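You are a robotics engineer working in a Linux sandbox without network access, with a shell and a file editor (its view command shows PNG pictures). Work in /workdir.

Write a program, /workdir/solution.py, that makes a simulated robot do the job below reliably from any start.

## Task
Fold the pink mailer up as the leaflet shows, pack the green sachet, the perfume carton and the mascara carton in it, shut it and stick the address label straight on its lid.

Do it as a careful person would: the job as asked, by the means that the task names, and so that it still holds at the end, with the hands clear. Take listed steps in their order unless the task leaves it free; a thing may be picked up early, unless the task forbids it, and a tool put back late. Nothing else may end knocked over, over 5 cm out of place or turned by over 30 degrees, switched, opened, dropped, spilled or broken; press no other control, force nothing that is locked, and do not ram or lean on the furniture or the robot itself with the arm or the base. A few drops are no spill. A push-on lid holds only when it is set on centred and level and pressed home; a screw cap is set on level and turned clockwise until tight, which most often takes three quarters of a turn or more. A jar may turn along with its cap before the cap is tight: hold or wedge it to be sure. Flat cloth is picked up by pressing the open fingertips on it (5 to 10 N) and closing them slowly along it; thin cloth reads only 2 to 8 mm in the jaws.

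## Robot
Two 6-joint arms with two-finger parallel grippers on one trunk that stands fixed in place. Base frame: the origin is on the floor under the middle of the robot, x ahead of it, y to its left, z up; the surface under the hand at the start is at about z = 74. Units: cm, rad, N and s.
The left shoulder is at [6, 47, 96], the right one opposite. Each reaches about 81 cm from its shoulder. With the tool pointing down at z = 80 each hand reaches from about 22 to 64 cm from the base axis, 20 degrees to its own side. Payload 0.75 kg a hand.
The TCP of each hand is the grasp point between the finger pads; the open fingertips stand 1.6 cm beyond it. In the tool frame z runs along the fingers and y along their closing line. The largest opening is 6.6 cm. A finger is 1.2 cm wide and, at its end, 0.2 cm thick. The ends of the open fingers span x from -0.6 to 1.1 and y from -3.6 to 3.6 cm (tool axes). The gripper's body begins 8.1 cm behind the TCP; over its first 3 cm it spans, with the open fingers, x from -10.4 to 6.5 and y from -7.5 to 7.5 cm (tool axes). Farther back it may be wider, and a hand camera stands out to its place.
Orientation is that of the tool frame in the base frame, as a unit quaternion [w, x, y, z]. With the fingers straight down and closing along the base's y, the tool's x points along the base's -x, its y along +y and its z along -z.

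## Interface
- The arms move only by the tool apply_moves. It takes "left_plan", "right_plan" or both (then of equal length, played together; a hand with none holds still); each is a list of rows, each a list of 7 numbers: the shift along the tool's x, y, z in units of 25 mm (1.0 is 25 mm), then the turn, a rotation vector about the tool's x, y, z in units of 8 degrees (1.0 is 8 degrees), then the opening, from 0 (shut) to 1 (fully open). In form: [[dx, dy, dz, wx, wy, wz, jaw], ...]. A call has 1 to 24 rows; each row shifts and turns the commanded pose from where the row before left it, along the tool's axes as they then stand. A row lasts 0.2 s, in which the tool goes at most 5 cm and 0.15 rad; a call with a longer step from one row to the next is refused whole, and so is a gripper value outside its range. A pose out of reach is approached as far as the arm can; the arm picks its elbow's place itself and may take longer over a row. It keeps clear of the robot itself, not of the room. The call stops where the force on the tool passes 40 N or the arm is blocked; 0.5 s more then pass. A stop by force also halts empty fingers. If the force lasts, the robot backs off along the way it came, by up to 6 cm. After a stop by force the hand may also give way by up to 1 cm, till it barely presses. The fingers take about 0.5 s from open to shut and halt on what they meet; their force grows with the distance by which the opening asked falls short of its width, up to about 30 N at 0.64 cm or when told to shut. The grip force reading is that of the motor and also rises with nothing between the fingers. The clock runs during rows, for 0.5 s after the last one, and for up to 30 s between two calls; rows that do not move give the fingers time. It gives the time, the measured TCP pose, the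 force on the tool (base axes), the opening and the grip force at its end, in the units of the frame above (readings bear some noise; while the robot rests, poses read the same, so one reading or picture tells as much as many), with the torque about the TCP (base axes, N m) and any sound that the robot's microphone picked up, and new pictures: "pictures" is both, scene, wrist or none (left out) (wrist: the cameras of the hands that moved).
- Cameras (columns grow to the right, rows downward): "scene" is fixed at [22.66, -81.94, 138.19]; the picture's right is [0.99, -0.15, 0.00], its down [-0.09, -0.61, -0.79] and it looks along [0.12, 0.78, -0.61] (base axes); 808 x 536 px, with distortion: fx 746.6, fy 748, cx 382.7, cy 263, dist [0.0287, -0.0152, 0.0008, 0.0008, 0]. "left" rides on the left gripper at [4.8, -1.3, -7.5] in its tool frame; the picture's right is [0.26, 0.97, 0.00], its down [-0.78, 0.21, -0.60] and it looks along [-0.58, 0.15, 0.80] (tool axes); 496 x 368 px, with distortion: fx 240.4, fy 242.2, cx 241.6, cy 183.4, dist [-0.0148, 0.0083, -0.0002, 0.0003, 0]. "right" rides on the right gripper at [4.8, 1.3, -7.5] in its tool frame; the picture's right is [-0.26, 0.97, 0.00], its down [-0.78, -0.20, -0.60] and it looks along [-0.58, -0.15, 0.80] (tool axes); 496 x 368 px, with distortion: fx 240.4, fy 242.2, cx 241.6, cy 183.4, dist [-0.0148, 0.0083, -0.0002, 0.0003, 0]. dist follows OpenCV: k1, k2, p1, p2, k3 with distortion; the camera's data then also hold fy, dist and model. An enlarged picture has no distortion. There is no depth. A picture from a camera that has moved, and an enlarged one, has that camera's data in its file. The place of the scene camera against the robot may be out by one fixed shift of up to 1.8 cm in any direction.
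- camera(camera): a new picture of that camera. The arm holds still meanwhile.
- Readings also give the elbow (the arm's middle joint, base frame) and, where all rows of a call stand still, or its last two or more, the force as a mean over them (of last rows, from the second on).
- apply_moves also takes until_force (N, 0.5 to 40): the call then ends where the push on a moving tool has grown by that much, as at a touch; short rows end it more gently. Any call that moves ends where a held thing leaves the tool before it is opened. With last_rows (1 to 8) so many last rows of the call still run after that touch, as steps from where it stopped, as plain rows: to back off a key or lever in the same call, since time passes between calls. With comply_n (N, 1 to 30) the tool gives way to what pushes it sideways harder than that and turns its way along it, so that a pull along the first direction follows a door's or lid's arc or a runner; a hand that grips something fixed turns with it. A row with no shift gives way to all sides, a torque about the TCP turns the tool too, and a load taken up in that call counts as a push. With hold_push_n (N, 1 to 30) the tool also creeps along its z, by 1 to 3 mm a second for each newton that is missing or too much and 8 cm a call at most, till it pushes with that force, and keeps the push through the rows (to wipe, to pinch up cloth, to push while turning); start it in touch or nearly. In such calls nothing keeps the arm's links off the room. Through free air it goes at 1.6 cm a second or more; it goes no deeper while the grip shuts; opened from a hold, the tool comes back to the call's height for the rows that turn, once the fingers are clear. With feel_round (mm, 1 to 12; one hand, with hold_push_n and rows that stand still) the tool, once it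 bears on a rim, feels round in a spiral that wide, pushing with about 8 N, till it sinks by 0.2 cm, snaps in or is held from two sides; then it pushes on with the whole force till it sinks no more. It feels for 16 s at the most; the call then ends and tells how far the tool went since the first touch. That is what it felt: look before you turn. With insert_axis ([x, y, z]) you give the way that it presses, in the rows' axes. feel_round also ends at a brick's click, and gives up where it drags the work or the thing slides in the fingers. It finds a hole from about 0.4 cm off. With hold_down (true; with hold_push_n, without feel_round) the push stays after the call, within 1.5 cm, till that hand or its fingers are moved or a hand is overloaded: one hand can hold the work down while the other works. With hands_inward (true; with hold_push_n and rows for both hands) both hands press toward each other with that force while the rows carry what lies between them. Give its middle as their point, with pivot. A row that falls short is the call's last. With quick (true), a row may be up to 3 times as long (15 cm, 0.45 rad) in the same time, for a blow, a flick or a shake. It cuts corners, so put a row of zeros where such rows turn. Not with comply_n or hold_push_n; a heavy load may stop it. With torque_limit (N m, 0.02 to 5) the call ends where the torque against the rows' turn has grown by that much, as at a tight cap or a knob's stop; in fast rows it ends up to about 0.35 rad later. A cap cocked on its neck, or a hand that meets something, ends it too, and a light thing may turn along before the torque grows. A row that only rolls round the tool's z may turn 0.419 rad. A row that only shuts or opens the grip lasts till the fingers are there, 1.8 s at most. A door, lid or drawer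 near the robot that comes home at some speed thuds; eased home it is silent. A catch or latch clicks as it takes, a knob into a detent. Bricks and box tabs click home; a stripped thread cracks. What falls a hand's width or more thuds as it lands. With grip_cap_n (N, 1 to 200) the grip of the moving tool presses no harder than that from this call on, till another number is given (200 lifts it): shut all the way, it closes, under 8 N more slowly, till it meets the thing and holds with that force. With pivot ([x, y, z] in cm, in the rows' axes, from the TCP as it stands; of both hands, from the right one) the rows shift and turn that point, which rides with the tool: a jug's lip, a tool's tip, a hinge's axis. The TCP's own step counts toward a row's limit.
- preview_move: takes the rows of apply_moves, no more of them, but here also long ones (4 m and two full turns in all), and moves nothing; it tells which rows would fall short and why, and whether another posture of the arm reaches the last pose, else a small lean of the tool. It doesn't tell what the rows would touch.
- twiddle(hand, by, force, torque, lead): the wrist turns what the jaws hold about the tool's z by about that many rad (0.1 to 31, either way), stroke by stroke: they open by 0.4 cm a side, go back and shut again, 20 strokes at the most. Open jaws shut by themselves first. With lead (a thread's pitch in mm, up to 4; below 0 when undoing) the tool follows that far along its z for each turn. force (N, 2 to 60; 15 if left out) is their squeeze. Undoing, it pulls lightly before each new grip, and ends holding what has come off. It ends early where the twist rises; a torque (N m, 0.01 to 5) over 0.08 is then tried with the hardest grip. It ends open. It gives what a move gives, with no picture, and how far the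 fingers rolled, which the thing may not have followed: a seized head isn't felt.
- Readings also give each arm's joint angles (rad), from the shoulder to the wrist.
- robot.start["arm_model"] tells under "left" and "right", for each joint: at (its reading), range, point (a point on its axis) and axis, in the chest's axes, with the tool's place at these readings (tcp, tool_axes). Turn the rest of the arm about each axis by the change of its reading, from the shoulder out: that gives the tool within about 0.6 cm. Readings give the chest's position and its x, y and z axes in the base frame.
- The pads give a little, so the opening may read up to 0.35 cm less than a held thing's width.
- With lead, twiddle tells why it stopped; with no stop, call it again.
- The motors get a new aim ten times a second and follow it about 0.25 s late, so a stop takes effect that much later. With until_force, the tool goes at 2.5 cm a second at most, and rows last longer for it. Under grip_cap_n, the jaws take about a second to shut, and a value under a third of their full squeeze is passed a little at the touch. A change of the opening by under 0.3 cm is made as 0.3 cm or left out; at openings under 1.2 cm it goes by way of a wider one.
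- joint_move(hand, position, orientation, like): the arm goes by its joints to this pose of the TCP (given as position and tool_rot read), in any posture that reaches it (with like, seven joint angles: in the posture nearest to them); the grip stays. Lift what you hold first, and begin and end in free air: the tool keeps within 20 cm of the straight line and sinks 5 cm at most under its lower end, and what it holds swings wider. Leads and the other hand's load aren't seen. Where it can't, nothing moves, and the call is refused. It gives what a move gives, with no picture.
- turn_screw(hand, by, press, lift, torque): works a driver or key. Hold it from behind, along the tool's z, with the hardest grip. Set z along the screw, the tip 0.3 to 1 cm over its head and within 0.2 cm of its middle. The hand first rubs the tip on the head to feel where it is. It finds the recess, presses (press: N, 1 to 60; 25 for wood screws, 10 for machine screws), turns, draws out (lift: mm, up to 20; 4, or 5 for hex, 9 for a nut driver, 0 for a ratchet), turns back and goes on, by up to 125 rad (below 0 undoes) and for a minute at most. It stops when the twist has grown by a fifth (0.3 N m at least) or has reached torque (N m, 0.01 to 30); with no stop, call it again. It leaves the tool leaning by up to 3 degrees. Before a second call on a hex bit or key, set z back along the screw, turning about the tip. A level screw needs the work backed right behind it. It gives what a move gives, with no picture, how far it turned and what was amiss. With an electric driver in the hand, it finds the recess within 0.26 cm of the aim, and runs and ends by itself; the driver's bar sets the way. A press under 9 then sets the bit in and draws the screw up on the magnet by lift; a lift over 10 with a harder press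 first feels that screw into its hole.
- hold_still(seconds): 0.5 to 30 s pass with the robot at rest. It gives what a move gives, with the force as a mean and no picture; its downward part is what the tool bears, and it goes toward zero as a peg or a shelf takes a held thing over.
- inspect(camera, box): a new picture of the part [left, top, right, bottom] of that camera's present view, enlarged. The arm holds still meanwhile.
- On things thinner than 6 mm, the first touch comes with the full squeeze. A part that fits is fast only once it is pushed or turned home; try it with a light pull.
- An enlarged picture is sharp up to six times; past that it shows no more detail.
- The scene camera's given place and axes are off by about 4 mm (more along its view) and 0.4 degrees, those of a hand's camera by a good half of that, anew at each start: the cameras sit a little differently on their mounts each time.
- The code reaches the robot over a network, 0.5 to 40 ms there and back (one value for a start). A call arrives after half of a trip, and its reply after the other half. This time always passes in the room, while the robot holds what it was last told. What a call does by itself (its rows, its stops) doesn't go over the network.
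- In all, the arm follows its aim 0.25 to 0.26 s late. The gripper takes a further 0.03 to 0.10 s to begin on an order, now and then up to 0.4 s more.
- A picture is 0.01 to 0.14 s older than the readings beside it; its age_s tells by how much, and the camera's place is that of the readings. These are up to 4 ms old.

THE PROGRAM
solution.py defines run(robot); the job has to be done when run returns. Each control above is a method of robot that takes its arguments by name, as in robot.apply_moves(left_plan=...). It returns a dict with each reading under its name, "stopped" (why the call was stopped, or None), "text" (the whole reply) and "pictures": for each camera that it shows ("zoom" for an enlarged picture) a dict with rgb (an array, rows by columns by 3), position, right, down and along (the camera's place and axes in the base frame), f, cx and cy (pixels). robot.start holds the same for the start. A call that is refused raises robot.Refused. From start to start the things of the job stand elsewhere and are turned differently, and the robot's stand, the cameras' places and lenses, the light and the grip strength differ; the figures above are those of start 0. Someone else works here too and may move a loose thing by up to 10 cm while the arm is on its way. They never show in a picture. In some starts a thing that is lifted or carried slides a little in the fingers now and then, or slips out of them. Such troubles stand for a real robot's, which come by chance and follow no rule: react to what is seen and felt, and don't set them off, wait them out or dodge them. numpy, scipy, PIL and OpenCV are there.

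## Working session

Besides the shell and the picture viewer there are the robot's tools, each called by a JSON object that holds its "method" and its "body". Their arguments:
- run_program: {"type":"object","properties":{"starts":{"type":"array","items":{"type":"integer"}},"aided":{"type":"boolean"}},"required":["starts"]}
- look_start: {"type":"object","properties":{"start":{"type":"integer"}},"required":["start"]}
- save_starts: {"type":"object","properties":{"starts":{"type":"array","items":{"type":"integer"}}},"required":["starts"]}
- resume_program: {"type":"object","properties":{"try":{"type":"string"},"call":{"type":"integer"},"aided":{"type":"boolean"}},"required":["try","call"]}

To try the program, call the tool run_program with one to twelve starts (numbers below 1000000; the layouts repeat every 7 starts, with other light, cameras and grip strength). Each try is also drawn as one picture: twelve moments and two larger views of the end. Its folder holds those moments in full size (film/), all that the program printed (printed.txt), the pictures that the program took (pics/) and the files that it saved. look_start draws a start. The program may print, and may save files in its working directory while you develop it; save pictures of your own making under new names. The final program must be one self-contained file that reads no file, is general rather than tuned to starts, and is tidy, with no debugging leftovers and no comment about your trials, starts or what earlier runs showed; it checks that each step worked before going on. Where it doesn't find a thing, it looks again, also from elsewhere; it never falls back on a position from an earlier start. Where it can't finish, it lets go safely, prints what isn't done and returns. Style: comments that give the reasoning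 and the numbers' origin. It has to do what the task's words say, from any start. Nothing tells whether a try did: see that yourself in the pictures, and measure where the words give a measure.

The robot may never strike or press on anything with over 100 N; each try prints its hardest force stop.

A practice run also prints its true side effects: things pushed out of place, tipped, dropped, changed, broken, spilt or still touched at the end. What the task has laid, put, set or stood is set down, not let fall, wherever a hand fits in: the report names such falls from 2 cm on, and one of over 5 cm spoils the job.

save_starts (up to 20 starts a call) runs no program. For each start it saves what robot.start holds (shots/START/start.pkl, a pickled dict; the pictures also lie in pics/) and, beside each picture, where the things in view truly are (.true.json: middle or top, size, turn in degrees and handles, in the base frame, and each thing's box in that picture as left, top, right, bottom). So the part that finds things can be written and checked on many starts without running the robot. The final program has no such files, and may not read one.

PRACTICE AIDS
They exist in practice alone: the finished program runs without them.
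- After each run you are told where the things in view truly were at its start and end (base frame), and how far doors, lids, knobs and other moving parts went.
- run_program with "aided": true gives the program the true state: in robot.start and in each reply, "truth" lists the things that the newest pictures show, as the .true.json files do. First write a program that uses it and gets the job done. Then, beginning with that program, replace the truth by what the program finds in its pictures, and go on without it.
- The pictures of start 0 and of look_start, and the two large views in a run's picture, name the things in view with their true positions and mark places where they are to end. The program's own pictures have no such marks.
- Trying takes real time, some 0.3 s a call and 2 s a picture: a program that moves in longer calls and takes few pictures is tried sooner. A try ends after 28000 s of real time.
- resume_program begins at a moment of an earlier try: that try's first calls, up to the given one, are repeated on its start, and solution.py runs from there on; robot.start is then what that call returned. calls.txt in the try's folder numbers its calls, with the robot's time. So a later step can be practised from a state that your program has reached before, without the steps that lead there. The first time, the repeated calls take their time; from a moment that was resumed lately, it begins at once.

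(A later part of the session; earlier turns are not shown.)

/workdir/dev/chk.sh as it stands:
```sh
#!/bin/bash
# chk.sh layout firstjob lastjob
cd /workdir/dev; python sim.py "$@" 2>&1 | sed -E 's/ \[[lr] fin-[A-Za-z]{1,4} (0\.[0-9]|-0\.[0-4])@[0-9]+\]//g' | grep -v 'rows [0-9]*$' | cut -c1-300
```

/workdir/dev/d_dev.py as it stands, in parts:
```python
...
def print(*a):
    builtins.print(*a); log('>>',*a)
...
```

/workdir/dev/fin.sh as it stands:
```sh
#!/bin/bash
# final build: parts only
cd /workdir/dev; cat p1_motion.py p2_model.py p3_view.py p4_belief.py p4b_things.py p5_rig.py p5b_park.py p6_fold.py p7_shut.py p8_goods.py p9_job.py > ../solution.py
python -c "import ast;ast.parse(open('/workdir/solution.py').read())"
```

```bash
cd /workdir/dev; ./fin.sh; cat > undef.py <<'EOF'
import dis, builtins, types, sys
src=open('/workdir/solution.py').read()
ns={}
exec(compile(src,'solution.py','exec'),ns)
code=compile(src,'solution.py','exec')
used=set()
def walk(c):
    for i in dis.get_instructions(c):
        if i.opname in('LOAD_GLOBAL','LOAD_NAME'):
            used.add(i.argval)
            if i.argval not in ns and not hasattr(builtins,i.argval) and i.opname=='LOAD_GLOBAL':
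                print('undefined',i.argval,c.co_name,c.co_firstlineno)
    for k in c.co_consts:
        if isinstance(k,types.CodeType): walk(k)
walk(code)
print('unused globals',[n for n in ns if n not in used and not n.startswith('__')])
# attributes
import re
defs=set(re.findall(r'def (\w+)',src))
for d in defs:
    if len(re.findall(r'\b'+d+r'\b',src))<2: print('unused def',d)
EOF
python undef.py; ./chk.sh 2 3 3 x 2>&1 | tail -12
```

```text
unused globals ['run']
p:87<lock_side rows 4 [r brkt-Lid 0.6@0] [r brkt-Rw 0.7@0]
p:87<lock_side rows 5 [r rail-F 0.2@4] [r cube-F 0.7@4] [r brkt-Lid 0.5@4] [r brkt-Rw 0.6@2] [r fin-Ro -0.8@2] [r fin-Rt -0.8@2] [r fin-Ri -0.6@0]
p:87<lock_side rows 6 [r rail-F 0.2@0] [r brkt-Lid 0.5@2] [r brkt-Flap 0.8@4] [r brkt-Rw 0.6@2]
p:87<lock_side rows 4 [r brkt-Lid 0.6@0] [r brkt-Rw 0.7@0] [r fin-Ro -0.7@2] [r fin-Rt -0.5@0] [r fin-Ri -0.6@0]
p:87<lock_side rows 5 [r rail-F 0.2@4] [r cube-F 0.7@4] [r brkt-Lid 0.5@4] [r brkt-Rw 0.6@2] [r fin-Ro -0.8@2] [r fin-Rt -0.8@2] [r fin-Ri -0.6@0]
p:87<lock_side rows 7 [r rail-F 0.2@0] [r cube-F 0.8@0] [r brkt-Lid 0.5@2] [r brkt-Rw 0.6@2] [r fin-Ro -0.5@0] [r fin-Rt -0.5@0]
p:87<lock_side rows 4 [r brkt-Lid 0.6@0] [r brkt-Rw 0.7@0]
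p:87<lock_side rows 5 [r rail-F 0.2@4] [r cube-F 0.7@4] [r brkt-Lid 0.5@4] [r brkt-Rw 0.6@2] [r fin-Ro -0.8@2] [r fin-Rt -0.8@2] [r fin-Ri -0.6@0]
trouble locking the right side wall: the tabs did not click
unroll_side:540<unroll_side rows 16 [r rail-F 0.2@0] [r cube-F 0.8@0] [r brkt-Lid 0.5@2] [r brkt-Flap 0.7@6] [r brkt-Rw 0.6@2] [r fin-Ro -0.5@0] [r fin-Rt -0.5@0]
unroll_side:544<unroll_side rows 20 [r brkt-Rw -0.1@8] [r fin-Ro -0.6@6] [r fin-Rt -0.6@6]
== 3 lock the right side wall t 366
```

```bash
cd /workdir/dev; cat p1_motion.py p2_model.py p3_view.py
```

```text
"""Fold the pink mailer, pack the three samples in it, shut it and stick the address label on its lid.

The order is the leaflet's: front and back walls, the four ears, the side walls rolled over the ears until their
tabs click into the floor, then the goods, the lid's wings and tuck flap, the lid, the label.

Three facts shape the method.
- The fingertips lie up to 2 cm from where the motors read them. So a jointed model of the blank is fitted to the
  card's edges in the pictures, together with the errors of arms and cameras, and moves are planned in its frame.
- The joints are soft. A push is made by commanding beyond the contact, as far as their stiffness asks.
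- Card springs back about half way, and the box weighs next to nothing. So each crease is folded well past its
  goal and held there, while the other hand pins the floor to the table.

After every step the hands withdraw and look; a step whose result is not seen is done again.

Units are cm, N and s. Angles are in rad in the estimate and in degrees in the steps of the job. Places in the
steps are (u, v, z): from the middle of the floor toward the lid, toward the working hand's side, and up from the
table. They follow from the blank's outline and from the gripper's shape: fingers that widen from 1.2 cm at the tip
to 5 cm, a 15 cm rail across them 9 to 12 cm behind the tips, and a camera on either side of that rail.
"""
import re
from collections import namedtuple
from contextlib import suppress
from functools import partial
from itertools import product

import cv2
import numpy as np
from scipy.spatial.transform import Rotation

rad, deg, norm, ramp = np.radians, np.degrees, np.linalg.norm, np.interp


def vec(*a):
    return np.array(a, float)


# ---------------------------------------------------------------- The arms

HANDS = ("left", "right")
SIDE = {"left": 1, "right": -1}
OTHER = {"left": "right", "right": "left"}
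UP = vec(0, 0, 1)
DOWN = np.diag([-1.0, 1.0, -1.0])       # the tool's axes with the fingers straight down
TIP = vec(0.33, 0, 1.65)                # midway between the fingertips, in the tool frame
HALF_OPEN = 3.3                         # half of the largest opening

# Links and joint ranges (less a small margin) as the robot's arm_model gives them.
SHOULDER = {"left": vec(6, 47, 96), "right": vec(6, -47, 96)}
UPPER, FORE, HAND = vec(5.96, 0, 30), 30.0, 19.97
LOWEST, HIGHEST = vec(-3.03, -1.79, 0.3, -3.03, -1.81, -3.03), vec(3.03, 1.2, 3.08, 3.03, 2.17, 3.03)
# Measured as the gap between commanded and read angles: under a load (N m per rad), and in free air, where
# friction leaves a joint behind its command by LAG and weight lowers it by SAG (rad).
STIFFNESS = vec(80, 260, 185, 37, 75, 37)
LAG = vec(4, 11.5, 9.5, 3, 3, 5) * 1e-3
SAG = vec(0, 5.5, -1.5, 0, 0, 0) * 1e-3


def rotv(v):
    return cv2.Rodrigues(np.asarray(v, float))[0]


def logr(R):
    return Rotation.from_matrix(R).as_rotvec()


def rx(a):
    c, s = np.cos(a), np.sin(a)
    return np.array([[1, 0, 0], [0, c, -s], [0, s, c]])


def ry(a):
    c, s = np.cos(a), np.sin(a)
    return np.array([[c, 0, s], [0, 1, 0], [-s, 0, c]])


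def rz(a):
    c, s = np.cos(a), np.sin(a)
    return np.array([[c, -s, 0], [s, c, 0], [0, 0, 1]])


def tool(azimuth, tilt, roll=0):
    """Tool axes whose fingers lean by tilt from straight down toward azimuth (degrees). With roll 0 the
    hand's camera hangs underneath and the jaws close sideways; with roll +-90 one finger is below the other."""
    return rz(-rad(azimuth)) @ ry(-rad(tilt)) @ DOWN @ rz(-rad(roll))


def chain(hand, q):
    """TCP, tool axes, and each joint's point and axis, for angles counted the same way on both arms."""
    base = rz(q[0])
    upper = base @ ry(q[1])
    fore = upper @ ry(q[2])
    rolled = fore @ rz(q[3])
    R = rolled @ ry(q[4]) @ rz(q[5])
    elbow = SHOULDER[hand] + upper @ UPPER
    wrist = elbow + FORE * fore[:, 2]
    points = np.array([SHOULDER[hand], SHOULDER[hand], elbow, wrist, wrist, wrist])
    axes = np.array([base[:, 2], base[:, 1], upper[:, 1], fore[:, 2], rolled[:, 1], R[:, 2]])
    return wrist + HAND * R[:, 2], R, points, axes


def joints(hand, p, R):
    """Elbow-up inverse of chain(). The arm stretches toward a wrist place that is out of its reach."""
    w = p - HAND * R[:, 2] - SHOULDER[hand]
    upper, crank = norm(UPPER), np.arctan2(UPPER[0], UPPER[2])
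    c = (w @ w - upper ** 2 - FORE ** 2) / (2 * upper * FORE)
    bend, yaw = np.arccos(np.clip(c, -0.97, 0.99)), np.arctan2(w[1], w[0])
    lift = np.arctan2(np.hypot(w[0], w[1]), w[2]) - np.arctan2(FORE * np.sin(bend), upper + FORE * np.cos(bend)) - crank
    M = (rz(yaw) @ ry(lift + bend + crank)).T @ R
    a, b, c = np.arctan2(M[1, 2], M[0, 2]), np.arccos(np.clip(M[2, 2], -1, 1)), np.arctan2(M[2, 1], -M[2, 0])
    return vec(yaw, lift, bend + crank, a, b, c)


def read_joints(reply, hand):
    """The six joints that move (the third of the seven is fixed), with the left arm's mirrored signs undone."""
    a, s = reply[hand + "_joint angles"], -SIDE[hand]
    return vec(s * a[0], a[1], a[3], s * a[4], a[5], s * a[6])


def read_pose(reply, hand):
    w, x, y, z = reply[hand + "_tool_rot"]
    return vec(*reply[hand + "_position"]), Rotation.from_quat([x, y, z, w]).as_matrix()


# ---------------------------------------------------------------- The mailer as a tree of hinged panels

TABLE = 74.0
HALF = 0.15         # half of the card's thickness


def blank():
    """The die-cut as {name: (parent, hinge place, direction away from the hinge, outline)}.

    Flat coordinates, measured in rectified pictures of the blank: u runs toward the lid and v to the left, from
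    the middle of the floor. Every outline starts and ends on its own hinge. A side wall has three panels: the
    outer wall, a narrow top, and the inner wall whose tabs lock in the floor."""
    def both(half):
        return half + [(u, -v) for u, v in half[::-1]]

    def along(half):
        return half + [(-u, v) for u, v in half[::-1]]

    panels = {
        "floor": (None, 0, (0, 0), [(-5.66, 9.31), (5.66, 9.31), (5.66, -9.31), (-5.66, -9.31)]),
        "front": ("floor", 5.66, (-1, 0), both([(-5.66, 8.98), (-11.9, 8.98)])),
        "back": ("floor", 5.66, (1, 0), both([(5.66, 8.98), (11.97, 8.98)])),
        "lid": ("back", 11.97, (1, 0), both([(11.97, 8.18), (22.8, 8.18)])),
        "flap": ("lid", 22.8, (1, 0), both([(22.8, 7.7), (26.3, 7.7), (27.3, 7.43), (28.03, 6.7), (28.3, 5.7)])),
    }
    ear = [(5.9, 8.98), (5.9, 13.75), (6.35, 14.22), (10.05, 14.22), (11.45, 11.7), (11.65, 8.98)]
    wing = [(12.1, 8.18), (12.25, 8.9), (12.6, 9.8), (13.25, 10.8), (14.2, 11.8), (15.6, 12.85), (16.75, 13.55),
            (20.15, 13.55), (22.05, 8.18)]
    for hand, s in SIDE.items():
        for name, parent, hinge, outline in (
                ("outer", "floor", 9.31, along([(5.7, 9.31), (5.7, 15.64)])),
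                ("top", hand + " outer", 15.64, along([(5.3, 15.64), (5.3, 16.33)])),
                ("inner", hand + " top", 16.33, along([(5.3, 16.33), (5.0, 22.33)])),
                ("front ear", "front", 8.98, [(-u, v) for u, v in ear]),
                ("back ear", "back", 8.98, ear),
                ("wing", "lid", 8.18, wing)):
            panels[hand + " " + name] = (parent, hinge, (0, s), [(u, s * v) for u, v in outline])
    return panels


PANELS = blank()
NAMES = list(PANELS)
INDEX = {name: i for i, name in enumerate(NAMES)}
PARENT = [INDEX.get(PANELS[n][0]) for n in NAMES]
OUTLINE = [np.c_[PANELS[n][3], np.zeros(len(PANELS[n][3]))] for n in NAMES]
AWAY = np.array([(*PANELS[n][2], 0) for n in NAMES], float)
HINGE = AWAY * np.array([PANELS[n][1] for n in NAMES])[:, None]
AXIS = np.cross(AWAY, UP)


def carried():
    """The table that tells whether turning hinge a moves panel b, at [a, b]."""
    table = np.eye(len(NAMES), dtype=bool)
    for i in range(1, len(NAMES)):
        table[:, i] |= table[:, PARENT[i]]
    return table


def inward_sides(outline):
    """Unit normals and offsets of an outline's sides: a point p is inside where normals @ p > offsets."""
    d = np.roll(outline, -1, 0) - outline
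    n = np.cross(UP, d) / norm(d, axis=1)[:, None]
    n *= np.sign(n[0] @ (outline.mean(0) - outline[0]))
    return n, (n * outline).sum(1)


CARRIES = carried()
SIDES = [inward_sides(o) for o in OUTLINE]
RIM_SPACING = 0.45      # about four pixels of the scene camera


def on_hinge(p, panel):
    a, b = OUTLINE[panel][[0, -1]]
    return abs((p - HINGE[panel]) @ AWAY[panel]) < 1e-6 and abs(p - (a + b) / 2).max() < norm(a - b) / 2


def rim_samples():
    """Points along all rims: panel, place, outward normal and the hinge they lie on (0 for a cut edge)."""
    rows = []
    for i, outline in enumerate(OUTLINE):
        for a, b, n in zip(outline, np.roll(outline, -1, 0), SIDES[i][0]):
            count = max(1, int(norm(b - a) / RIM_SPACING))
            for t in (np.arange(count) + 0.5) / count:
                p = a + (b - a) * t
                crease = [j for j in range(1, len(NAMES)) if i in (j, PARENT[j]) and on_hinge(p, j)]
                notch = NAMES[i] == "front" and p[0] < -11 and abs(p[1]) < 1.3
                tab = NAMES[i].endswith("inner") and abs(p[1]) > 22.2 and 1.6 < abs(p[0]) < 4.3
                if not notch and not tab:
                    rows.append((i, p, -n, crease[0] if crease else 0))
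    for s in (1, -1):
        for e in (1, -1):
            for u in (2.2, 2.7, 3.2, 3.7):      # the four slots in the floor
                rows += [(0, vec(e * u, s * 8.4, 0), vec(0, s, 0), 0), (0, vec(e * u, s * 8.95, 0), vec(0, -s, 0), 0)]
            rows += [(0, vec(e * 1.8, s * 8.67, 0), vec(e, 0, 0), 0), (0, vec(e * 4.15, s * 8.67, 0), vec(-e, 0, 0), 0)]
    for a in (-0.9, -0.3, 0.3, 0.9):            # the thumb notch in the front wall
        d = vec(np.cos(a), np.sin(a), 0)
        rows.append((INDEX["front"], vec(-11.9, 0, 0) + 1.1 * d, -d, 0))
    return [np.array(column) for column in zip(*rows)]


RIM_PANEL, RIM_POINT, RIM_OUT, RIM_CREASE = rim_samples()


def placed(state):
    """Each panel's rotation and shift from flat coordinates into the base frame.

    state holds the floor's x, y, yaw, lift, two tilts, and then the sixteen fold angles (rad)."""
    R, t = np.empty((len(NAMES), 3, 3)), np.empty((len(NAMES), 3))
    R[0] = rotv((state[4], state[5], 0)) @ rz(state[2])
    t[0] = state[0], state[1], TABLE + HALF + state[3]
    for i in range(1, len(NAMES)):
        p = PARENT[i]
        R[i] = R[p] @ rotv(AXIS[i] * state[5 + i])
        t[i] = t[p] + (R[p] - R[i]) @ HINGE[i]
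    return R, t


def panel_index(hand, name):
    """A side panel's name means the one on this hand's side."""
    return INDEX[name if name in INDEX else hand + " " + name]


def locate(folds, panel, u, v, behind=0.0):
    """Where a point of the blank's left half gets to, and its panel's axes, in the mailer's frame.

    folds gives degrees by panel name. The point lies behind the card's middle plane by that much,
    toward the face that lay on the table."""
    i, p, R = panel_index("left", panel), vec(u, v, -behind), np.eye(3)
    while i:
        turn = rotv(AXIS[i] * rad(folds[NAMES[i].replace("left ", "")]))
        i, p, R = PARENT[i], HINGE[i] + turn @ (p - HINGE[i]), turn @ R
    return p + HALF * UP, R


def hidden(R, t, eye, points, own):
    """Which points another panel hides from the eye."""
    blocked = np.zeros(len(points), bool)
    for i, (n, offset) in enumerate(SIDES):
        e, p = (eye - t[i]) @ R[i], (points - t[i]) @ R[i]
        side = np.sign(e[2])
        behind = np.nonzero((p[:, 2] * side < HALF - 0.04) & (own != i))[0]
        p = p[behind]
        hit = p + (e - p) * ((side * HALF - p[:, 2]) / (e[2] - p[:, 2] + 1e-9))[:, None]
        blocked[behind[(hit @ n.T > offset + 0.01).all(1)]] = True
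    return blocked


# ---------------------------------------------------------------- Reading the pictures

PINK = 0.19         # log(R B / G^2) is about 0.36 on the card and 0 or less on table, block and goods


def pinkness(rgb):
    """A ratio of the channels in which shade and a warm or cold light both cancel."""
    log = np.log(rgb + 0.04)
    return log[..., 0] - 2 * log[..., 1] + log[..., 2]


def table_colour(picture):
    """The pale table fills the brighter part of a first picture; it gives the camera's gain and cast."""
    rgb = cv2.blur(picture["rgb"].astype(np.float32), (5, 5))[::4, ::4].reshape(-1, 3)
    rgb = rgb[pinkness(rgb / 200) < PINK - 0.07]
    return np.median(rgb[rgb[:, 2] >= np.percentile(rgb[:, 2], 75)], axis=0)


class View:
    """One picture with its camera, and the colour maps that the fitting reads."""

    def __init__(self, picture, white, hand=None, q=None):
        self.hand, self.q = hand, q
        self.spread = SHOT_SPREAD * (1 if hand else 0.2)        # the scene camera stands still
        self.rgb = picture["rgb"]
        self.eye = np.array(picture["position"], float)
        self.axes = Rotation.from_matrix(np.array([picture[k] for k in ("right", "down", "along")]).T).as_matrix()
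        self.given = self.eye, self.axes
        self.focal = vec(picture["f"], picture.get("fy", picture["f"]))
        self.centre = vec(picture["cx"], picture["cy"])
        self.dist = np.array(picture.get("dist", np.zeros(5)), float)
        self.tone = cv2.GaussianBlur(self.rgb.astype(np.float32), (0, 0), 0.7) / white     # 1 on the lit table
        self.colour = np.dstack([pinkness(self.tone), np.log(self.tone + 0.04).mean(2)])
        self.pink = cv2.GaussianBlur(self.colour[..., 0], (0, 0), 0.8) > PINK
        # The robot is black. Opening keeps the card's own dark cut edges, which are thin, out of its mask.
        bright = self.tone.max(2)
        dark = (bright < 0.31) | ((bright < 0.48) & ~self.pink)
        self.robot = cv2.morphologyEx(dark.astype(np.uint8), cv2.MORPH_OPEN, np.ones((7, 7), np.uint8))
        self.pink &= self.robot == 0
        # Pink speaks for the card and pale grey against it. Dark or coloured things may just stand in front of it.
        bare = np.clip((bright - 0.45) / 0.2, 0, 1) * (self.tone.min(2) > 0.72 * bright)
        self.evidence = (np.where(self.pink, 1, -bare) * (self.robot == 0)).astype(np.float32)
        self.maps = np.dstack([self.colour, self.pink, self.robot]).astype(np.float32)

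    def project(self, points):
        """Pixels and depths of base-frame points."""
        c = (points - self.eye) @ self.axes
        x = c[..., :2] / np.maximum(c[..., 2:], 0.2)
        r2 = np.minimum((x * x).sum(-1, keepdims=True), 2.0)
        k1, k2, p1, p2 = self.dist[:4]
        x = x * (1 + k1 * r2 + k2 * r2 * r2 + 2 * np.clip(x, -2, 2) @ vec(p2, p1)[:, None]) + vec(p2, p1) * r2
        return x * self.focal + self.centre, c[..., 2]

    def rays(self, pixels):
        K = np.array([[self.focal[0], 0, self.centre[0]], [0, self.focal[1], self.centre[1]], [0, 0, 1]])
        x = cv2.undistortPoints(np.asarray(pixels, float).reshape(-1, 1, 2), K, self.dist).reshape(-1, 2)
        return np.c_[x, np.ones(len(x))] @ self.axes.T

    def on_level(self, pixels, z):
        """Where the pixels' rays meet the level plane at height z."""
        d = self.rays(pixels)
        return self.eye + d * ((z - self.eye[2]) / d[:, 2])[:, None]

    def sample(self, pixels, maps=None):
        p, maps = pixels.astype(np.float32), self.maps if maps is None else maps
        return cv2.remap(maps, p[..., 0], p[..., 1], cv2.INTER_LINEAR, borderMode=cv2.BORDER_REPLICATE)

    def inside(self, pixels, margin=3):
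        h, w = self.rgb.shape[:2]
        return (pixels > margin).all(-1) & (pixels < vec(w - 1 - margin, h - 1 - margin)).all(-1)


def rims_seen(view, state, R, t, panels=None):
    """The rim points of the faces turned to the camera: number, place, pixel, picture normal, and how
    many pixels a centimetre's shift along each base axis moves them along that normal."""
    bent = np.abs(np.r_[9, state[6:]]) > 0.45       # a crease that is nearly flat shows no edge
    keep = bent[RIM_CREASE]
    k = np.nonzero(keep if panels is None else keep & panels[RIM_PANEL])[0]
    i = RIM_PANEL[k]
    normal = R[i, :, 2]
    P = np.einsum("nij,nj->ni", R[i], RIM_POINT[k]) + t[i]
    facing = ((view.eye - P) * normal).sum(1)
    P += normal * (np.sign(facing) * HALF)[:, None]
    pixel, depth = view.project(P)
    ok = (depth > 2) & view.inside(pixel) & (np.abs(facing) > 0.1 * norm(view.eye - P, axis=1))
    ok[ok] = ~hidden(R, t, view.eye, P[ok], i[ok])
    k, i, normal, P, pixel, depth = (x[ok] for x in (k, i, normal, P, pixel, depth))
    out = np.einsum("nij,nj->ni", R[i], RIM_OUT[k])
    plane = np.cross(np.cross(normal, out), P - view.eye)
    plane *= np.sign((plane * out).sum(1))[:, None]
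    n = (plane @ view.axes)[:, :2]
    size = norm(n, axis=1)[:, None]
    return k, P, pixel, n / size, plane / size * (view.focal[0] / depth)[:, None]


def find_edges(view, pixel, n, reach):
    """For each rim point the offset along n of the likeliest edge with pink on its inner side (nan: none),
    and whether the robot hides the point. An edge is a fall in pinkness or a step in brightness; one of 4.5 %
    stands clear of the grain, and beyond 15 % nearness counts for more than strength."""
    span = int(min(reach.max(), 40)) + 6
    steps = np.arange(-span, span + 1.0)
    line = pixel[:, None] + steps[:, None] * n[:, None]
    across = n[:, None, ::-1] * vec(1, -1)
    seen = sum(view.sample(line + a * across) for a in (-1.5, 0, 1.5)) / 3
    change = seen[:, 2:, :2] - seen[:, :-2, :2]
    strength = np.hypot(np.minimum(change[..., 0], 0) * 1.3, change[..., 1])
    a, b, c = strength[:, 1:-3], strength[:, 2:-2], strength[:, 3:-1]
    steps = steps[3:-3]
    good = (b > a) & (b >= c) & (b > 0.045) & (seen[:, :-6, 2] > 0.6) & (seen[:, 6:, 3] < 0.3)
    good &= (np.abs(steps) < reach[:, None]) & view.inside(line[:, 3:-3])
    merit = np.where(good, np.minimum(b, 0.15) * np.exp(-1.5 * (steps / reach[:, None]) ** 2), 0)
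    rows, best = np.arange(len(pixel)), merit.argmax(1)
    a, b, c = a[rows, best], b[rows, best], c[rows, best]
    offset = steps[best] + 0.5 * (a - c) / np.minimum(a - 2 * b + c, -1e-6)     # the top of a parabola through the peak
    return np.where(merit[rows, best] > 0, offset, np.nan), seen[:, span, 3] > 0.3


class Probe:
    """Scores a state of the mailer against one view, in square centimetres of card explained."""

    def __init__(self, view, centre):
        stride = 4 if view.hand is None else 8      # rays about 0.6 cm apart where they meet the card
        pixels = np.argwhere(view.evidence[::stride, ::stride] != 0)[:, ::-1] * stride
        rays = view.rays(pixels)
        near = norm(np.cross(rays, centre - view.eye), axis=1) < 38 * norm(rays, axis=1)     # the blank's 28 cm, moved by 10
        self.view, self.rays = view, rays[near].T.astype(np.float32)
        self.votes = view.evidence[pixels[near, 1], pixels[near, 0]] / 3

    def area(self, R, t):
        """The evidence inside the model's silhouette: each panel covers a cone of rays."""
        covered = np.zeros(len(self.votes), bool)
        for outline, axes, shift in zip(OUTLINE, R, t):
            corners = outline @ axes.T + shift - self.view.eye
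            walls = np.cross(corners, np.roll(corners, -1, 0))
            covered |= (walls * np.sign(walls[0] @ corners.mean(0))).astype(np.float32).dot(self.rays).min(0) > 0
        return self.votes @ covered

    def rims(self, state, R, t, panels):
        """The length of rim that lies on an edge, less the share that would by chance."""
        _, P, pixel, n, _ = rims_seen(self.view, state, R, t, panels)
        if len(P) == 0:
            return 0
        reach = np.clip(0.25 * self.view.focal[0] / norm(P - self.view.eye, axis=1), 2.5, 7)
        offset, behind_robot = find_edges(self.view, pixel, n, reach)
        return RIM_SPACING * (np.nan_to_num(1 - 0.5 * (offset / reach) ** 2) - 0.4)[~behind_robot].sum()
```

{"method": "run_program", "body": {"starts": [201,202,203,204,205,206,207,208,209,210]}}

```text
start 201: the program ran to its end; ended at 715 s after 256 calls; force stops 0; side effects: none; picture: runs/071_start201/film.png
truly, at the start (base frame, cm): pink mailer middle [36.6, 3.9, 74.1], turned -123.0 degrees; green sachet middle [45.9, -33.4, 78.4], turned -95.0 degrees; pink mailer inside top [36.9, 3.7, 74.3], turned -123.0 degrees; perfume carton middle [38.5, -32.7, 77.2], turned -92.0 degrees; mascara carton middle [31.0, -32.0, 77.2], turned -86.0 degrees; address label middle [43.8, 37.4, 81.5], turned -104.0 degrees; pink mailer front wall middle [29.2, 8.6, 74.1], turned to 0.0 degrees (shut 90.0, open 0.0); pink mailer left front ear middle [35.5, 18.2, 74.1], turned to -0.0 degrees (shut 90.0, open 0.0); sample block middle [38.0, -32.7, 75.2], turned -95.0 degrees; pink mailer left outer wall middle [43.3, 14.4, 74.1], turned to -0.0 degrees (shut 90.0, open 0.0); pink mailer left wall top middle [45.2, 17.3, 74.1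], turned to 0.0 degrees (shut 90.0, open 0.0); pink mailer right lid wing middle [45.7, -14.4, 74.1], turned to 0.0 degrees (shut 90.0, open 0.0); pink mailer left inner wall middle [47.0, 20.2, 74.1], turned to 0.0 degrees (shut 90.0, open 0.0); pink mailer right front ear middle [23.1, -1.2, 74.1], turned to -0.0 degrees (shut 90.0, open 0.0); pink mailer back wall middle [44.0, -0.9, 74.1], turned to -0.0 degrees (shut 90.0, open 0.0); pink mailer left back ear middle [50.1, 8.9, 74.1], turned to 0.0 degrees (shut 90.0, open 0.0)
truly, at the end (base frame, cm): address label middle [37.0, 1.4, 80.4], turned -105.0 degrees; pink mailer left wall top middle [38.7, 11.6, 80.5], turned to 85.4 degrees (shut 90.0, open 0.0); pink mailer right wall top middle [33.8, -5.8, 80.5], turned to 82.8 degrees (shut 90.0, open 0.0); label feeder middle [47.7, 36.4, 77.7], turned -104.0 degrees; pink mailer left outer wall middle [38.8, 11.9, 77.3], turned to 89.6 degrees (shut 90.0, open 0.0); pink mailer left inner wall middle [38.6, 11.2, 77.4], turned to 93.9 degrees (shut 90.0, open 0.0); pink mailer left lid wing middle [38.5, 10.3, 78.0], turned to 102.8 degrees (shut 90.0, open 0.0); pink mailer right outer wall middle [33.7, -6.1, 77.3], turned to 89.6 degrees (shut 90.0, open 0.0); pink mailer right inner wall middle [33.9, -5.4, 77.4], turned to 96.5 degrees (shut 90.0, open 0.0); pink mailer right lid wing middle [34.3, -4.5, 78.0], turned to 103.1 degrees (shut 90.0, open 0.0); sample block middle [37.8, -32.7, 75.2], turned -95.0 degrees; pink mailer lid middle [36.3, 2.9, 80.2], turned to 91.5 degrees (shut 90.0, open 0.0); pink mailer front wall middle [30.8, 4.5, 77.3], turned to 89.4 degrees (shut 90.0, open 0.0); pink mailer back wall middle [41.6, 1.4, 77.3],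 turned to 90.9 degrees (shut 90.0, open 0.0)
truly, parts that move: pink mailer front wall turns from 90 (shut) to 0 (open) degrees: 0 at the start, 0 to 146.1 on the way, 89.4 at the end; pink mailer left front ear turns from 90 (shut) to 0 (open) degrees: -0 at the start, -26.7 to 163.2 on the way, 89.5 at the end; pink mailer left outer wall turns from 90 (shut) to 0 (open) degrees: -0 at the start, -0.1 to 90.4 on the way, 89.6 at the end; pink mailer left wall top turns from 90 (shut) to 0 (open) degrees: 0 at the start, -0.6 to 93.9 on the way, 85.4 at the end; pink mailer right lid wing turns from 90 (shut) to 0 (open) degrees: 0 at the start, 0 to 172 on the way, 103.1 at the end; pink mailer left inner wall turns from 90 (shut) to 0 (open) degrees: 0 at the start, -0.2 to 110 on the way, 93.9 at the end; pink mailer right front ear turns from 90 (shut) to 0 (open) degrees: -0 at the start, -26.7 to 156.7 on the way, 89.5 at the end; pink mailer back wall turns from 90 (shut) to 0 (open) degrees: -0 at the start, -0 to 138.9 on the way, 90.9 at the end
done: find the blank
done: raise the front and back walls
done: fold the ears in
done: lock the right side wall
done: lock the left side wall
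done: pack the green sachet
done: pack the perfume carton
done: pack the mascara carton
done: shut the mailer
the label lies at u, v = 0.9, -1.3 cm on the lid, turned by 1 degrees
done: stick the label on

start 202: the program ran to its end; ended at 725 s after 259 calls; force stops 1, the hardest at 40 N; side effects: none; picture: runs/071_start202/film.png
truly, at the start (base frame, cm): pink mailer middle [35.6, 2.8, 74.1], turned -103.0 degrees; green sachet middle [46.9, -32.9, 78.4], turned -79.0 degrees; pink mailer inside top [36.0, 2.7, 74.3], turned -103.0 degrees; perfume carton middle [39.6, -34.4, 77.2], turned -76.0 degrees; mascara carton middle [32.2, -35.8, 77.2], turned -70.0 degrees; address label middle [35.5, 40.6, 81.5], turned -120.0 degrees; pink mailer left outer wall middle [38.3, 15.0, 74.1], turned to -0.0 degrees (shut 90.0, open 0.0); pink mailer left front ear middle [29.7, 16.0, 74.1], turned to -0.0 degrees (shut 90.0, open 0.0); pink mailer front wall middle [27.0, 4.8, 74.1], turned to 0.0 degrees (shut 90.0, open 0.0); pink mailer left wall top middle [39.1, 18.4, 74.1], turned to 0.0 degrees (shut 90.0, open 0.0); sample block middle [39.1, -34.5, 75.2], turned -79.0 degrees; pink mailer left back ear middle [46.6, 12.1, 74.1], turned to 0.0 degrees (shut 90.0, open 0.0); pink mailer left inner wall middle [39.9, 21.8, 74.1], turned to 0.0 degrees (shut 90.0, open 0.0); pink mailer back wall middle [44.2, 0.9, 74.1], turned to -0.0 degrees (shut 90.0, open 0.0); pink mailer right inner wall middle [31.2, -16.1, 74.1], turned to 0.0 degrees (shut 90.0, open 0.0); pink mailer right front ear middle [24.6, -6.4, 74.1], turned to -0.0 degrees (shut 90.0, open 0.0)
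truly, at the end (base frame, cm): address label middle [36.3, 2.3, 80.4], turned -105.0 degrees; pink mailer left wall top middle [38.7, 12.5, 80.5], turned to 82.2 degrees (shut 90.0, open 0.0); pink mailer right wall top middle [33.6, -4.8, 80.5], turned to 82.6 degrees (shut 90.0, open 0.0); label feeder middle [39.0, 38.6, 77.7], turned -120.0 degrees; pink mailer left outer wall middle [38.8, 12.8, 77.3], turned to 89.6 degrees (shut 90.0, open 0.0); pink mailer left inner wall middle [38.6, 12.1, 77.4], turned to 97.0 degrees (shut 90.0, open 0.0); pink mailer left lid wing middle [38.4, 11.2, 78.0], turned to 102.8 degrees (shut 90.0, open 0.0); pink mailer right outer wall middle [33.5, -5.1, 77.3], turned to 89.6 degrees (shut 90.0, open 0.0); pink mailer right inner wall middle [33.7, -4.5, 77.4], turned to 96.6 degrees (shut 90.0, open 0.0); pink mailer right lid wing middle [34.1, -3.6, 78.0], turned to 103.1 degrees (shut 90.0, open 0.0); pink mailer lid middle [36.2, 3.8, 80.2], turned to 91.5 degrees (shut 90.0, open 0.0); sample block middle [39.0, -34.5, 75.2], turned -79.0 degrees; pink mailer front wall middle [30.7, 5.4, 77.3], turned to 89.4 degrees (shut 90.0, open 0.0); pink mailer tuck flap middle [31.0, 5.3, 77.2], turned to 88.1 degrees (shut 90.0, open 0.0); pink mailer back wall middle [41.5, 2.2, 77.3], turned to 90.9 degrees (shut 90.0, open 0.0)
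truly, parts that move: pink mailer left outer wall turns from 90 (shut) to 0 (open) degrees: -0 at the start, -0.1 to 90.4 on the way, 89.6 at the end; pink mailer left front ear turns from 90 (shut) to 0 (open) degrees: -0 at the start, -25.3 to 158.4 on the way, 89.5 at the end; pink mailer front wall turns from 90 (shut) to 0 (open) degrees: 0 at the start, 0 to 145.7 on the way, 89.4 at the end; pink mailer left wall top turns from 90 (shut) to 0 (open) degrees: 0 at the start, -1.6 to 92 on the way, 82.2 at the end; pink mailer left back ear turns from 90 (shut) to 0 (open) degrees: 0 at the start, -27.3 to 150.7 on the way, 89.5 at the end; pink mailer left inner wall turns from 90 (shut) to 0 (open) degrees: 0 at the start, -0.2 to 107.3 on the way, 97 at the end; pink mailer back wall turns from 90 (shut) to 0 (open) degrees: -0 at the start, -0 to 130.6 on the way, 90.9 at the end; pink mailer right inner wall turns from 90 (shut) to 0 (open) degrees: 0 at the start, -0.2 to 111.9 on the way, 96.6 at the end
done: find the blank
prying the front panel again: stopped in row 4 (right hand): the force on the tool passed its limit at 40 N (the readings are from after the stop); the commanded pose is now the measured one
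done: raise the front and back walls
done: fold the ears in
done: lock the right side wall
done: lock the left side wall
done: pack the green sachet
done: pack the perfume carton
done: pack the mascara carton
done: shut the mailer
the label lies at u, v = 0.5, -1.4 cm on the lid, turned by 1 degrees
done: stick the label on

start 203: the program ran to its end; ended at 737 s after 261 calls; force stops 1, the hardest at 40 N; side effects: none; picture: runs/071_start203/film.png
truly, at the start (base frame, cm): pink mailer middle [34.6, -5.7, 74.1], turned -59.0 degrees; green sachet middle [45.7, -35.1, 78.4], turned -89.0 degrees; pink mailer inside top [35.0, -5.5, 74.3], turned -59.0 degrees; perfume carton middle [38.2, -35.3, 77.2], turned -86.0 degrees; mascara carton middle [30.7, -35.4, 77.2], turned -80.0 degrees; address label middle [35.7, 37.3, 81.5], turned -73.0 degrees; pink mailer left back ear middle [36.2, 8.6, 74.1], turned to 0.0 degrees (shut 90.0, open 0.0); sample block middle [37.7, -35.3, 75.2], turned -89.0 degrees; pink mailer left outer wall middle [28.2, 5.1, 74.1], turned to -0.0 degrees (shut 90.0, open 0.0); pink mailer left wall top middle [26.4, 8.0, 74.1], turned to 0.0 degrees (shut 90.0, open 0.0); pink mailer back wall middle [42.2, -1.2, 74.1], turned to -0.0 degrees (shut 90.0, open 0.0); pink mailer left inner wall middle [24.7, 11.0, 74.1], turned to 0.0 degrees (shut 90.0, open 0.0); pink mailer left lid wing middle [44.2, 12.3, 74.1], turned to 0.0 degrees (shut 90.0, open 0.0); pink mailer left front ear middle [21.3, -0.3, 74.1], turned to -0.0 degrees (shut 90.0, open 0.0); pink mailer lid middle [49.6, 3.3, 74.1], turned to -0.0 degrees (shut 90.0, open 0.0); pink mailer right inner wall middle [44.6, -22.3, 74.1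], turned to 0.0 degrees (shut 90.0, open 0.0)
truly, at the end (base frame, cm): address label middle [37.0, 2.4, 80.4], turned -105.0 degrees; pink mailer left wall top middle [39.4, 12.5, 80.5], turned to 80.8 degrees (shut 90.0, open 0.0); pink mailer right wall top middle [34.5, -4.9, 80.5], turned to 82.4 degrees (shut 90.0, open 0.0); pink mailer left outer wall middle [39.5, 12.8, 77.3], turned to 89.6 degrees (shut 90.0, open 0.0); label feeder middle [39.6, 38.5, 77.7], turned -73.0 degrees; pink mailer left inner wall middle [39.3, 12.1, 77.5], turned to 98.5 degrees (shut 90.0, open 0.0); pink mailer left lid wing middle [39.2, 11.2, 78.0], turned to 102.8 degrees (shut 90.0, open 0.0); pink mailer right outer wall middle [34.4, -5.2, 77.3], turned to 89.6 degrees (shut 90.0, open 0.0); pink mailer right inner wall middle [34.6, -4.5, 77.4], turned to 96.9 degrees (shut 90.0, open 0.0); pink mailer right lid wing middle [35.0, -3.6, 78.0], turned to 103.1 degrees (shut 90.0, open 0.0); pink mailer lid middle [37.0, 3.8, 80.2], turned to 91.5 degrees (shut 90.0, open 0.0); sample block middle [37.5, -35.3, 75.2], turned -89.0 degrees; pink mailer front wall middle [31.5, 5.4, 77.3], turned to 89.4 degrees (shut 90.0, open 0.0); pink mailer tuck flap middle [31.8, 5.3, 77.2], turned to 88.1 degrees (shut 90.0, open 0.0); pink mailer back wall middle [42.3, 2.3, 77.3], turned to 90.9 degrees (shut 90.0, open 0.0); mailer leaflet middle [78.8, 6.8, 87.3], turned -80.0 degrees
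truly, parts that move: pink mailer left back ear turns from 90 (shut) to 0 (open) degrees: 0 at the start, -28.3 to 153.6 on the way, 89.5 at the end; pink mailer left outer wall turns from 90 (shut) to 0 (open) degrees: -0 at the start, -0 to 90.4 on the way, 89.6 at the end; pink mailer left wall top turns from 90 (shut) to 0 (open) degrees: 0 at the start, 0 to 95.9 on the way, 80.8 at the end; pink mailer back wall turns from 90 (shut) to 0 (open) degrees: -0 at the start, -0 to 139.6 on the way, 90.9 at the end; pink mailer left inner wall turns from 90 (shut) to 0 (open) degrees: 0 at the start, -0.1 to 100.3 on the way, 98.5 at the end; pink mailer left lid wing turns from 90 (shut) to 0 (open) degrees: 0 at the start, -1.9 to 172 on the way, 102.8 at the end; pink mailer left front ear turns from 90 (shut) to 0 (open) degrees: -0 at the start, -27.9 to 164.4 on the way, 89.5 at the end; pink mailer lid turns from 90 (shut) to 0 (open) degrees: -0 at the start, -5.7 to 91.5 on the way, 91.5 at the end
done: find the blank
prying the front panel again: stopped in row 4 (right hand): the force on the tool passed its limit at 40 N (the readings are from after the stop); the commanded pose is now the measured one
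done: raise the front and back walls
done: fold the ears in
done: lock the right side wall
done: lock the left side wall
done: pack the green sachet
done: pack the perfume carton
done: pack the mascara carton
done: shut the mailer
the label lies at u, v = 0.4, -1.3 cm on the lid, turned by 0 degrees
done: stick the label on

start 204: the program ran to its end; ended at 709 s after 253 calls; force stops 0; side effects: none; picture: runs/071_start204/film.png
truly, at the start (base frame, cm): pink mailer middle [35.0, -4.4, 74.1], turned -60.0 degrees; green sachet middle [48.2, -32.6, 78.4], turned -91.0 degrees; pink mailer inside top [35.4, -4.2, 74.3], turned -60.0 degrees; perfume carton middle [40.7, -32.4, 77.2], turned -89.0 degrees; mascara carton middle [33.2, -32.3, 77.2], turned -83.0 degrees; address label middle [39.2, 38.8, 81.5], turned -110.0 degrees; pink mailer left back ear middle [36.9, 9.9, 74.1], turned to 0.0 degrees (shut 90.0, open 0.0); pink mailer left outer wall middle [28.8, 6.4, 74.1], turned to -0.0 degrees (shut 90.0, open 0.0); pink mailer left wall top middle [27.1, 9.5, 74.1], turned to 0.0 degrees (shut 90.0, open 0.0); pink mailer back wall middle [42.7, 0.0, 74.1], turned to -0.0 degrees (shut 90.0, open 0.0); pink mailer left inner wall middle [25.4, 12.4, 74.1], turned to 0.0 degrees (shut 90.0, open 0.0); pink mailer left front ear middle [21.8, 1.3, 74.1], turned to -0.0 degrees (shut 90.0, open 0.0); pink mailer left lid wing middle [45.0, 13.4, 74.1], turned to 0.0 degrees (shut 90.0, open 0.0); sample block middle [40.2, -32.4, 75.2], turned -91.0 degrees; pink mailer front wall middle [27.4, -8.8, 74.1], turned to 0.0 degrees (shut 90.0, open 0.0); pink mailer lid middle [50.2, 4.3, 74.1], turned to -0.0 degrees (shut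 90.0, open 0.0)
truly, at the end (base frame, cm): address label middle [35.9, 1.4, 80.4], turned -106.0 degrees; pink mailer left wall top middle [38.4, 11.5, 80.5], turned to 82.9 degrees (shut 90.0, open 0.0); pink mailer right wall top middle [33.6, -5.9, 80.5], turned to 81.9 degrees (shut 90.0, open 0.0); label feeder middle [43.0, 37.5, 77.7], turned -110.0 degrees; pink mailer left outer wall middle [38.5, 11.8, 77.3], turned to 89.6 degrees (shut 90.0, open 0.0); pink mailer left inner wall middle [38.3, 11.1, 77.4], turned to 96.4 degrees (shut 90.0, open 0.0); pink mailer left lid wing middle [38.2, 10.2, 77.9], turned to 102.3 degrees (shut 90.0, open 0.0); pink mailer right outer wall middle [33.5, -6.2, 77.3], turned to 89.6 degrees (shut 90.0, open 0.0); pink mailer right inner wall middle [33.7, -5.5, 77.4], turned to 97.4 degrees (shut 90.0, open 0.0); pink mailer right lid wing middle [34.0, -4.6, 78.0], turned to 103.1 degrees (shut 90.0, open 0.0); sample block middle [40.0, -32.4, 75.2], turned -91.0 degrees; pink mailer lid middle [36.1, 2.8, 80.2], turned to 91.5 degrees (shut 90.0, open 0.0); pink mailer front wall middle [30.5, 4.3, 77.3], turned to 89.4 degrees (shut 90.0, open 0.0); pink mailer tuck flap middle [30.8, 4.2, 77.2], turned to 88.1 degrees (shut 90.0, open 0.0); pink mailer back wall middle [41.4, 1.3, 77.3], turned to 90.9 degrees (shut 90.0, open 0.0)
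truly, parts that move: pink mailer left back ear turns from 90 (shut) to 0 (open) degrees: 0 at the start, -26.1 to 154.3 on the way, 89.5 at the end; pink mailer left outer wall turns from 90 (shut) to 0 (open) degrees: -0 at the start, -0.1 to 90.4 on the way, 89.6 at the end; pink mailer left wall top turns from 90 (shut) to 0 (open) degrees: 0 at the start, -0.2 to 95.8 on the way, 82.9 at the end; pink mailer back wall turns from 90 (shut) to 0 (open) degrees: -0 at the start, -0 to 138.6 on the way, 90.9 at the end; pink mailer left inner wall turns from 90 (shut) to 0 (open) degrees: 0 at the start, -0.1 to 110.9 on the way, 96.4 at the end; pink mailer left front ear turns from 90 (shut) to 0 (open) degrees: -0 at the start, -25 to 157.5 on the way, 89.5 at the end; pink mailer left lid wing turns from 90 (shut) to 0 (open) degrees: 0 at the start, -3.2 to 172 on the way, 102.3 at the end; pink mailer front wall turns from 90 (shut) to 0 (open) degrees: 0 at the start, 0 to 145.5 on the way, 89.4 at the end
done: find the blank
done: raise the front and back walls
done: fold the ears in
done: lock the right side wall
done: lock the left side wall
done: pack the green sachet
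done: pack the perfume carton
done: pack the mascara carton
done: shut the mailer
the label lies at u, v = 0.3, -1.3 cm on the lid, turned by 1 degrees
done: stick the label on

start 205: the program ran to its end; ended at 706 s after 253 calls; force stops 0; side effects: none; picture: runs/071_start205/film.png
truly, at the start (base frame, cm): pink mailer middle [37.0, -1.5, 74.1], turned -85.0 degrees; green sachet middle [46.6, -34.2, 78.4], turned -90.0 degrees; pink mailer inside top [37.4, -1.5, 74.3], turned -85.0 degrees; perfume carton middle [39.1, -34.2, 77.2], turned -87.0 degrees; mascara carton middle [31.6, -34.2, 77.2], turned -81.0 degrees; address label middle [38.8, 37.5, 81.5], turned -105.0 degrees; sample block middle [38.6, -34.2, 75.2], turned -90.0 degrees; pink mailer front wall middle [28.2, -2.3, 74.1], turned to 0.0 degrees (shut 90.0, open 0.0); pink mailer left front ear middle [27.3, 9.2, 74.1], turned to -0.0 degrees (shut 90.0, open 0.0); pink mailer left outer wall middle [35.8, 10.9, 74.1], turned to -0.0 degrees (shut 90.0, open 0.0); pink mailer left wall top middle [35.5, 14.4, 74.1], turned to 0.0 degrees (shut 90.0, open 0.0); pink mailer right inner wall middle [38.7, -20.9, 74.1], turned to 0.0 degrees (shut 90.0, open 0.0); pink mailer left inner wall middle [35.2, 17.8, 74.1], turned to 0.0 degrees (shut 90.0, open 0.0); pink mailer right front ear middle [29.4, -13.7, 74.1], turned to -0.0 degrees (shut 90.0, open 0.0); pink mailer back wall middle [45.7, -0.7, 74.1], turned to -0.0 degrees (shut 90.0, open 0.0); pink mailer left back ear middle [44.6, 10.7, 74.1], turned to 0.0 degrees (shut 90.0, open 0.0)
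truly, at the end (base frame, cm): address label middle [35.9, 1.4, 80.4], turned -105.0 degrees; pink mailer left wall top middle [38.6, 11.6, 80.5], turned to 83.1 degrees (shut 90.0, open 0.0); label feeder middle [42.7, 36.4, 77.7], turned -105.0 degrees; pink mailer right wall top middle [33.7, -5.8, 80.5], turned to 81.6 degrees (shut 90.0, open 0.0); pink mailer left outer wall middle [38.7, 11.9, 77.3], turned to 89.6 degrees (shut 90.0, open 0.0); pink mailer left inner wall middle [38.5, 11.2, 77.4], turned to 96.2 degrees (shut 90.0, open 0.0); pink mailer left lid wing middle [38.4, 10.3, 78.0], turned to 102.8 degrees (shut 90.0, open 0.0); pink mailer right outer wall middle [33.6, -6.1, 77.3], turned to 89.6 degrees (shut 90.0, open 0.0); pink mailer right inner wall middle [33.8, -5.4, 77.5], turned to 97.6 degrees (shut 90.0, open 0.0); pink mailer right lid wing middle [34.2, -4.5, 78.0], turned to 103.1 degrees (shut 90.0, open 0.0); sample block middle [38.5, -34.2, 75.2], turned -90.0 degrees; pink mailer lid middle [36.2, 2.9, 80.2], turned to 91.5 degrees (shut 90.0, open 0.0); pink mailer front wall middle [30.7, 4.5, 77.3], turned to 89.4 degrees (shut 90.0, open 0.0); pink mailer tuck flap middle [31.0, 4.4, 77.2], turned to 88.1 degrees (shut 90.0, open 0.0); pink mailer back wall middle [41.6, 1.4, 77.3], turned to 90.9 degrees (shut 90.0, open 0.0); mailer leaflet middle [78.4, 11.8, 87.3], turned -94.0 degrees
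truly, parts that move: pink mailer front wall turns from 90 (shut) to 0 (open) degrees: 0 at the start, 0 to 145.6 on the way, 89.4 at the end; pink mailer left front ear turns from 90 (shut) to 0 (open) degrees: -0 at the start, -25.2 to 158.4 on the way, 89.5 at the end; pink mailer left outer wall turns from 90 (shut) to 0 (open) degrees: -0 at the start, -0 to 90.4 on the way, 89.6 at the end; pink mailer left wall top turns from 90 (shut) to 0 (open) degrees: 0 at the start, -4.1 to 94.1 on the way, 83.1 at the end; pink mailer right inner wall turns from 90 (shut) to 0 (open) degrees: 0 at the start, -0.1 to 104.8 on the way, 97.6 at the end; pink mailer left inner wall turns from 90 (shut) to 0 (open) degrees: 0 at the start, -0.2 to 110.6 on the way, 96.2 at the end; pink mailer right front ear turns from 90 (shut) to 0 (open) degrees: -0 at the start, -25.2 to 155.7 on the way, 89.5 at the end; pink mailer back wall turns from 90 (shut) to 0 (open) degrees: -0 at the start, -0 to 139 on the way, 90.9 at the end
done: find the blank
done: raise the front and back walls
done: fold the ears in
done: lock the right side wall
done: lock the left side wall
done: pack the green sachet
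done: pack the perfume carton
done: pack the mascara carton
done: shut the mailer
the label lies at u, v = 0.1, -1.5 cm on the lid, turned by 0 degrees
done: stick the label on

start 206: the program ran to its end; ended at 711 s after 252 calls; force stops 0; side effects: none; picture: runs/071_start206/film.png
truly, at the start (base frame, cm): pink mailer middle [35.9, -0.2, 74.1], turned -84.0 degrees; green sachet middle [50.6, -35.1, 78.4], turned -103.0 degrees; pink mailer inside top [36.3, -0.2, 74.3], turned -84.0 degrees; perfume carton middle [43.3, -33.5, 77.2], turned -100.0 degrees; mascara carton middle [36.0, -31.8, 77.2], turned -94.0 degrees; address label middle [39.7, 38.1, 81.5], turned -116.0 degrees; sample block middle [42.8, -33.3, 75.2], turned -103.0 degrees; pink mailer left outer wall middle [34.7, 12.2, 74.1], turned to -0.0 degrees (shut 90.0, open 0.0); pink mailer left wall top middle [34.3, 15.7, 74.1], turned to 0.0 degrees (shut 90.0, open 0.0); pink mailer left front ear middle [26.1, 10.4, 74.1], turned to -0.0 degrees (shut 90.0, open 0.0); pink mailer left inner wall middle [34.0, 19.1, 74.1], turned to 0.0 degrees (shut 90.0, open 0.0); pink mailer left back ear middle [43.4, 12.1, 74.1], turned to 0.0 degrees (shut 90.0, open 0.0); pink mailer right inner wall middle [37.8, -19.5, 74.1], turned to 0.0 degrees (shut 90.0, open 0.0); pink mailer front wall middle [27.2, -1.1, 74.1], turned to 0.0 degrees (shut 90.0, open 0.0); pink mailer back wall middle [44.7, 0.7, 74.1], turned to -0.0 degrees (shut 90.0, open 0.0); pink mailer right wall top middle [37.5, -16.1, 74.1], turned to 0.0 degrees (shut 90.0, open 0.0)
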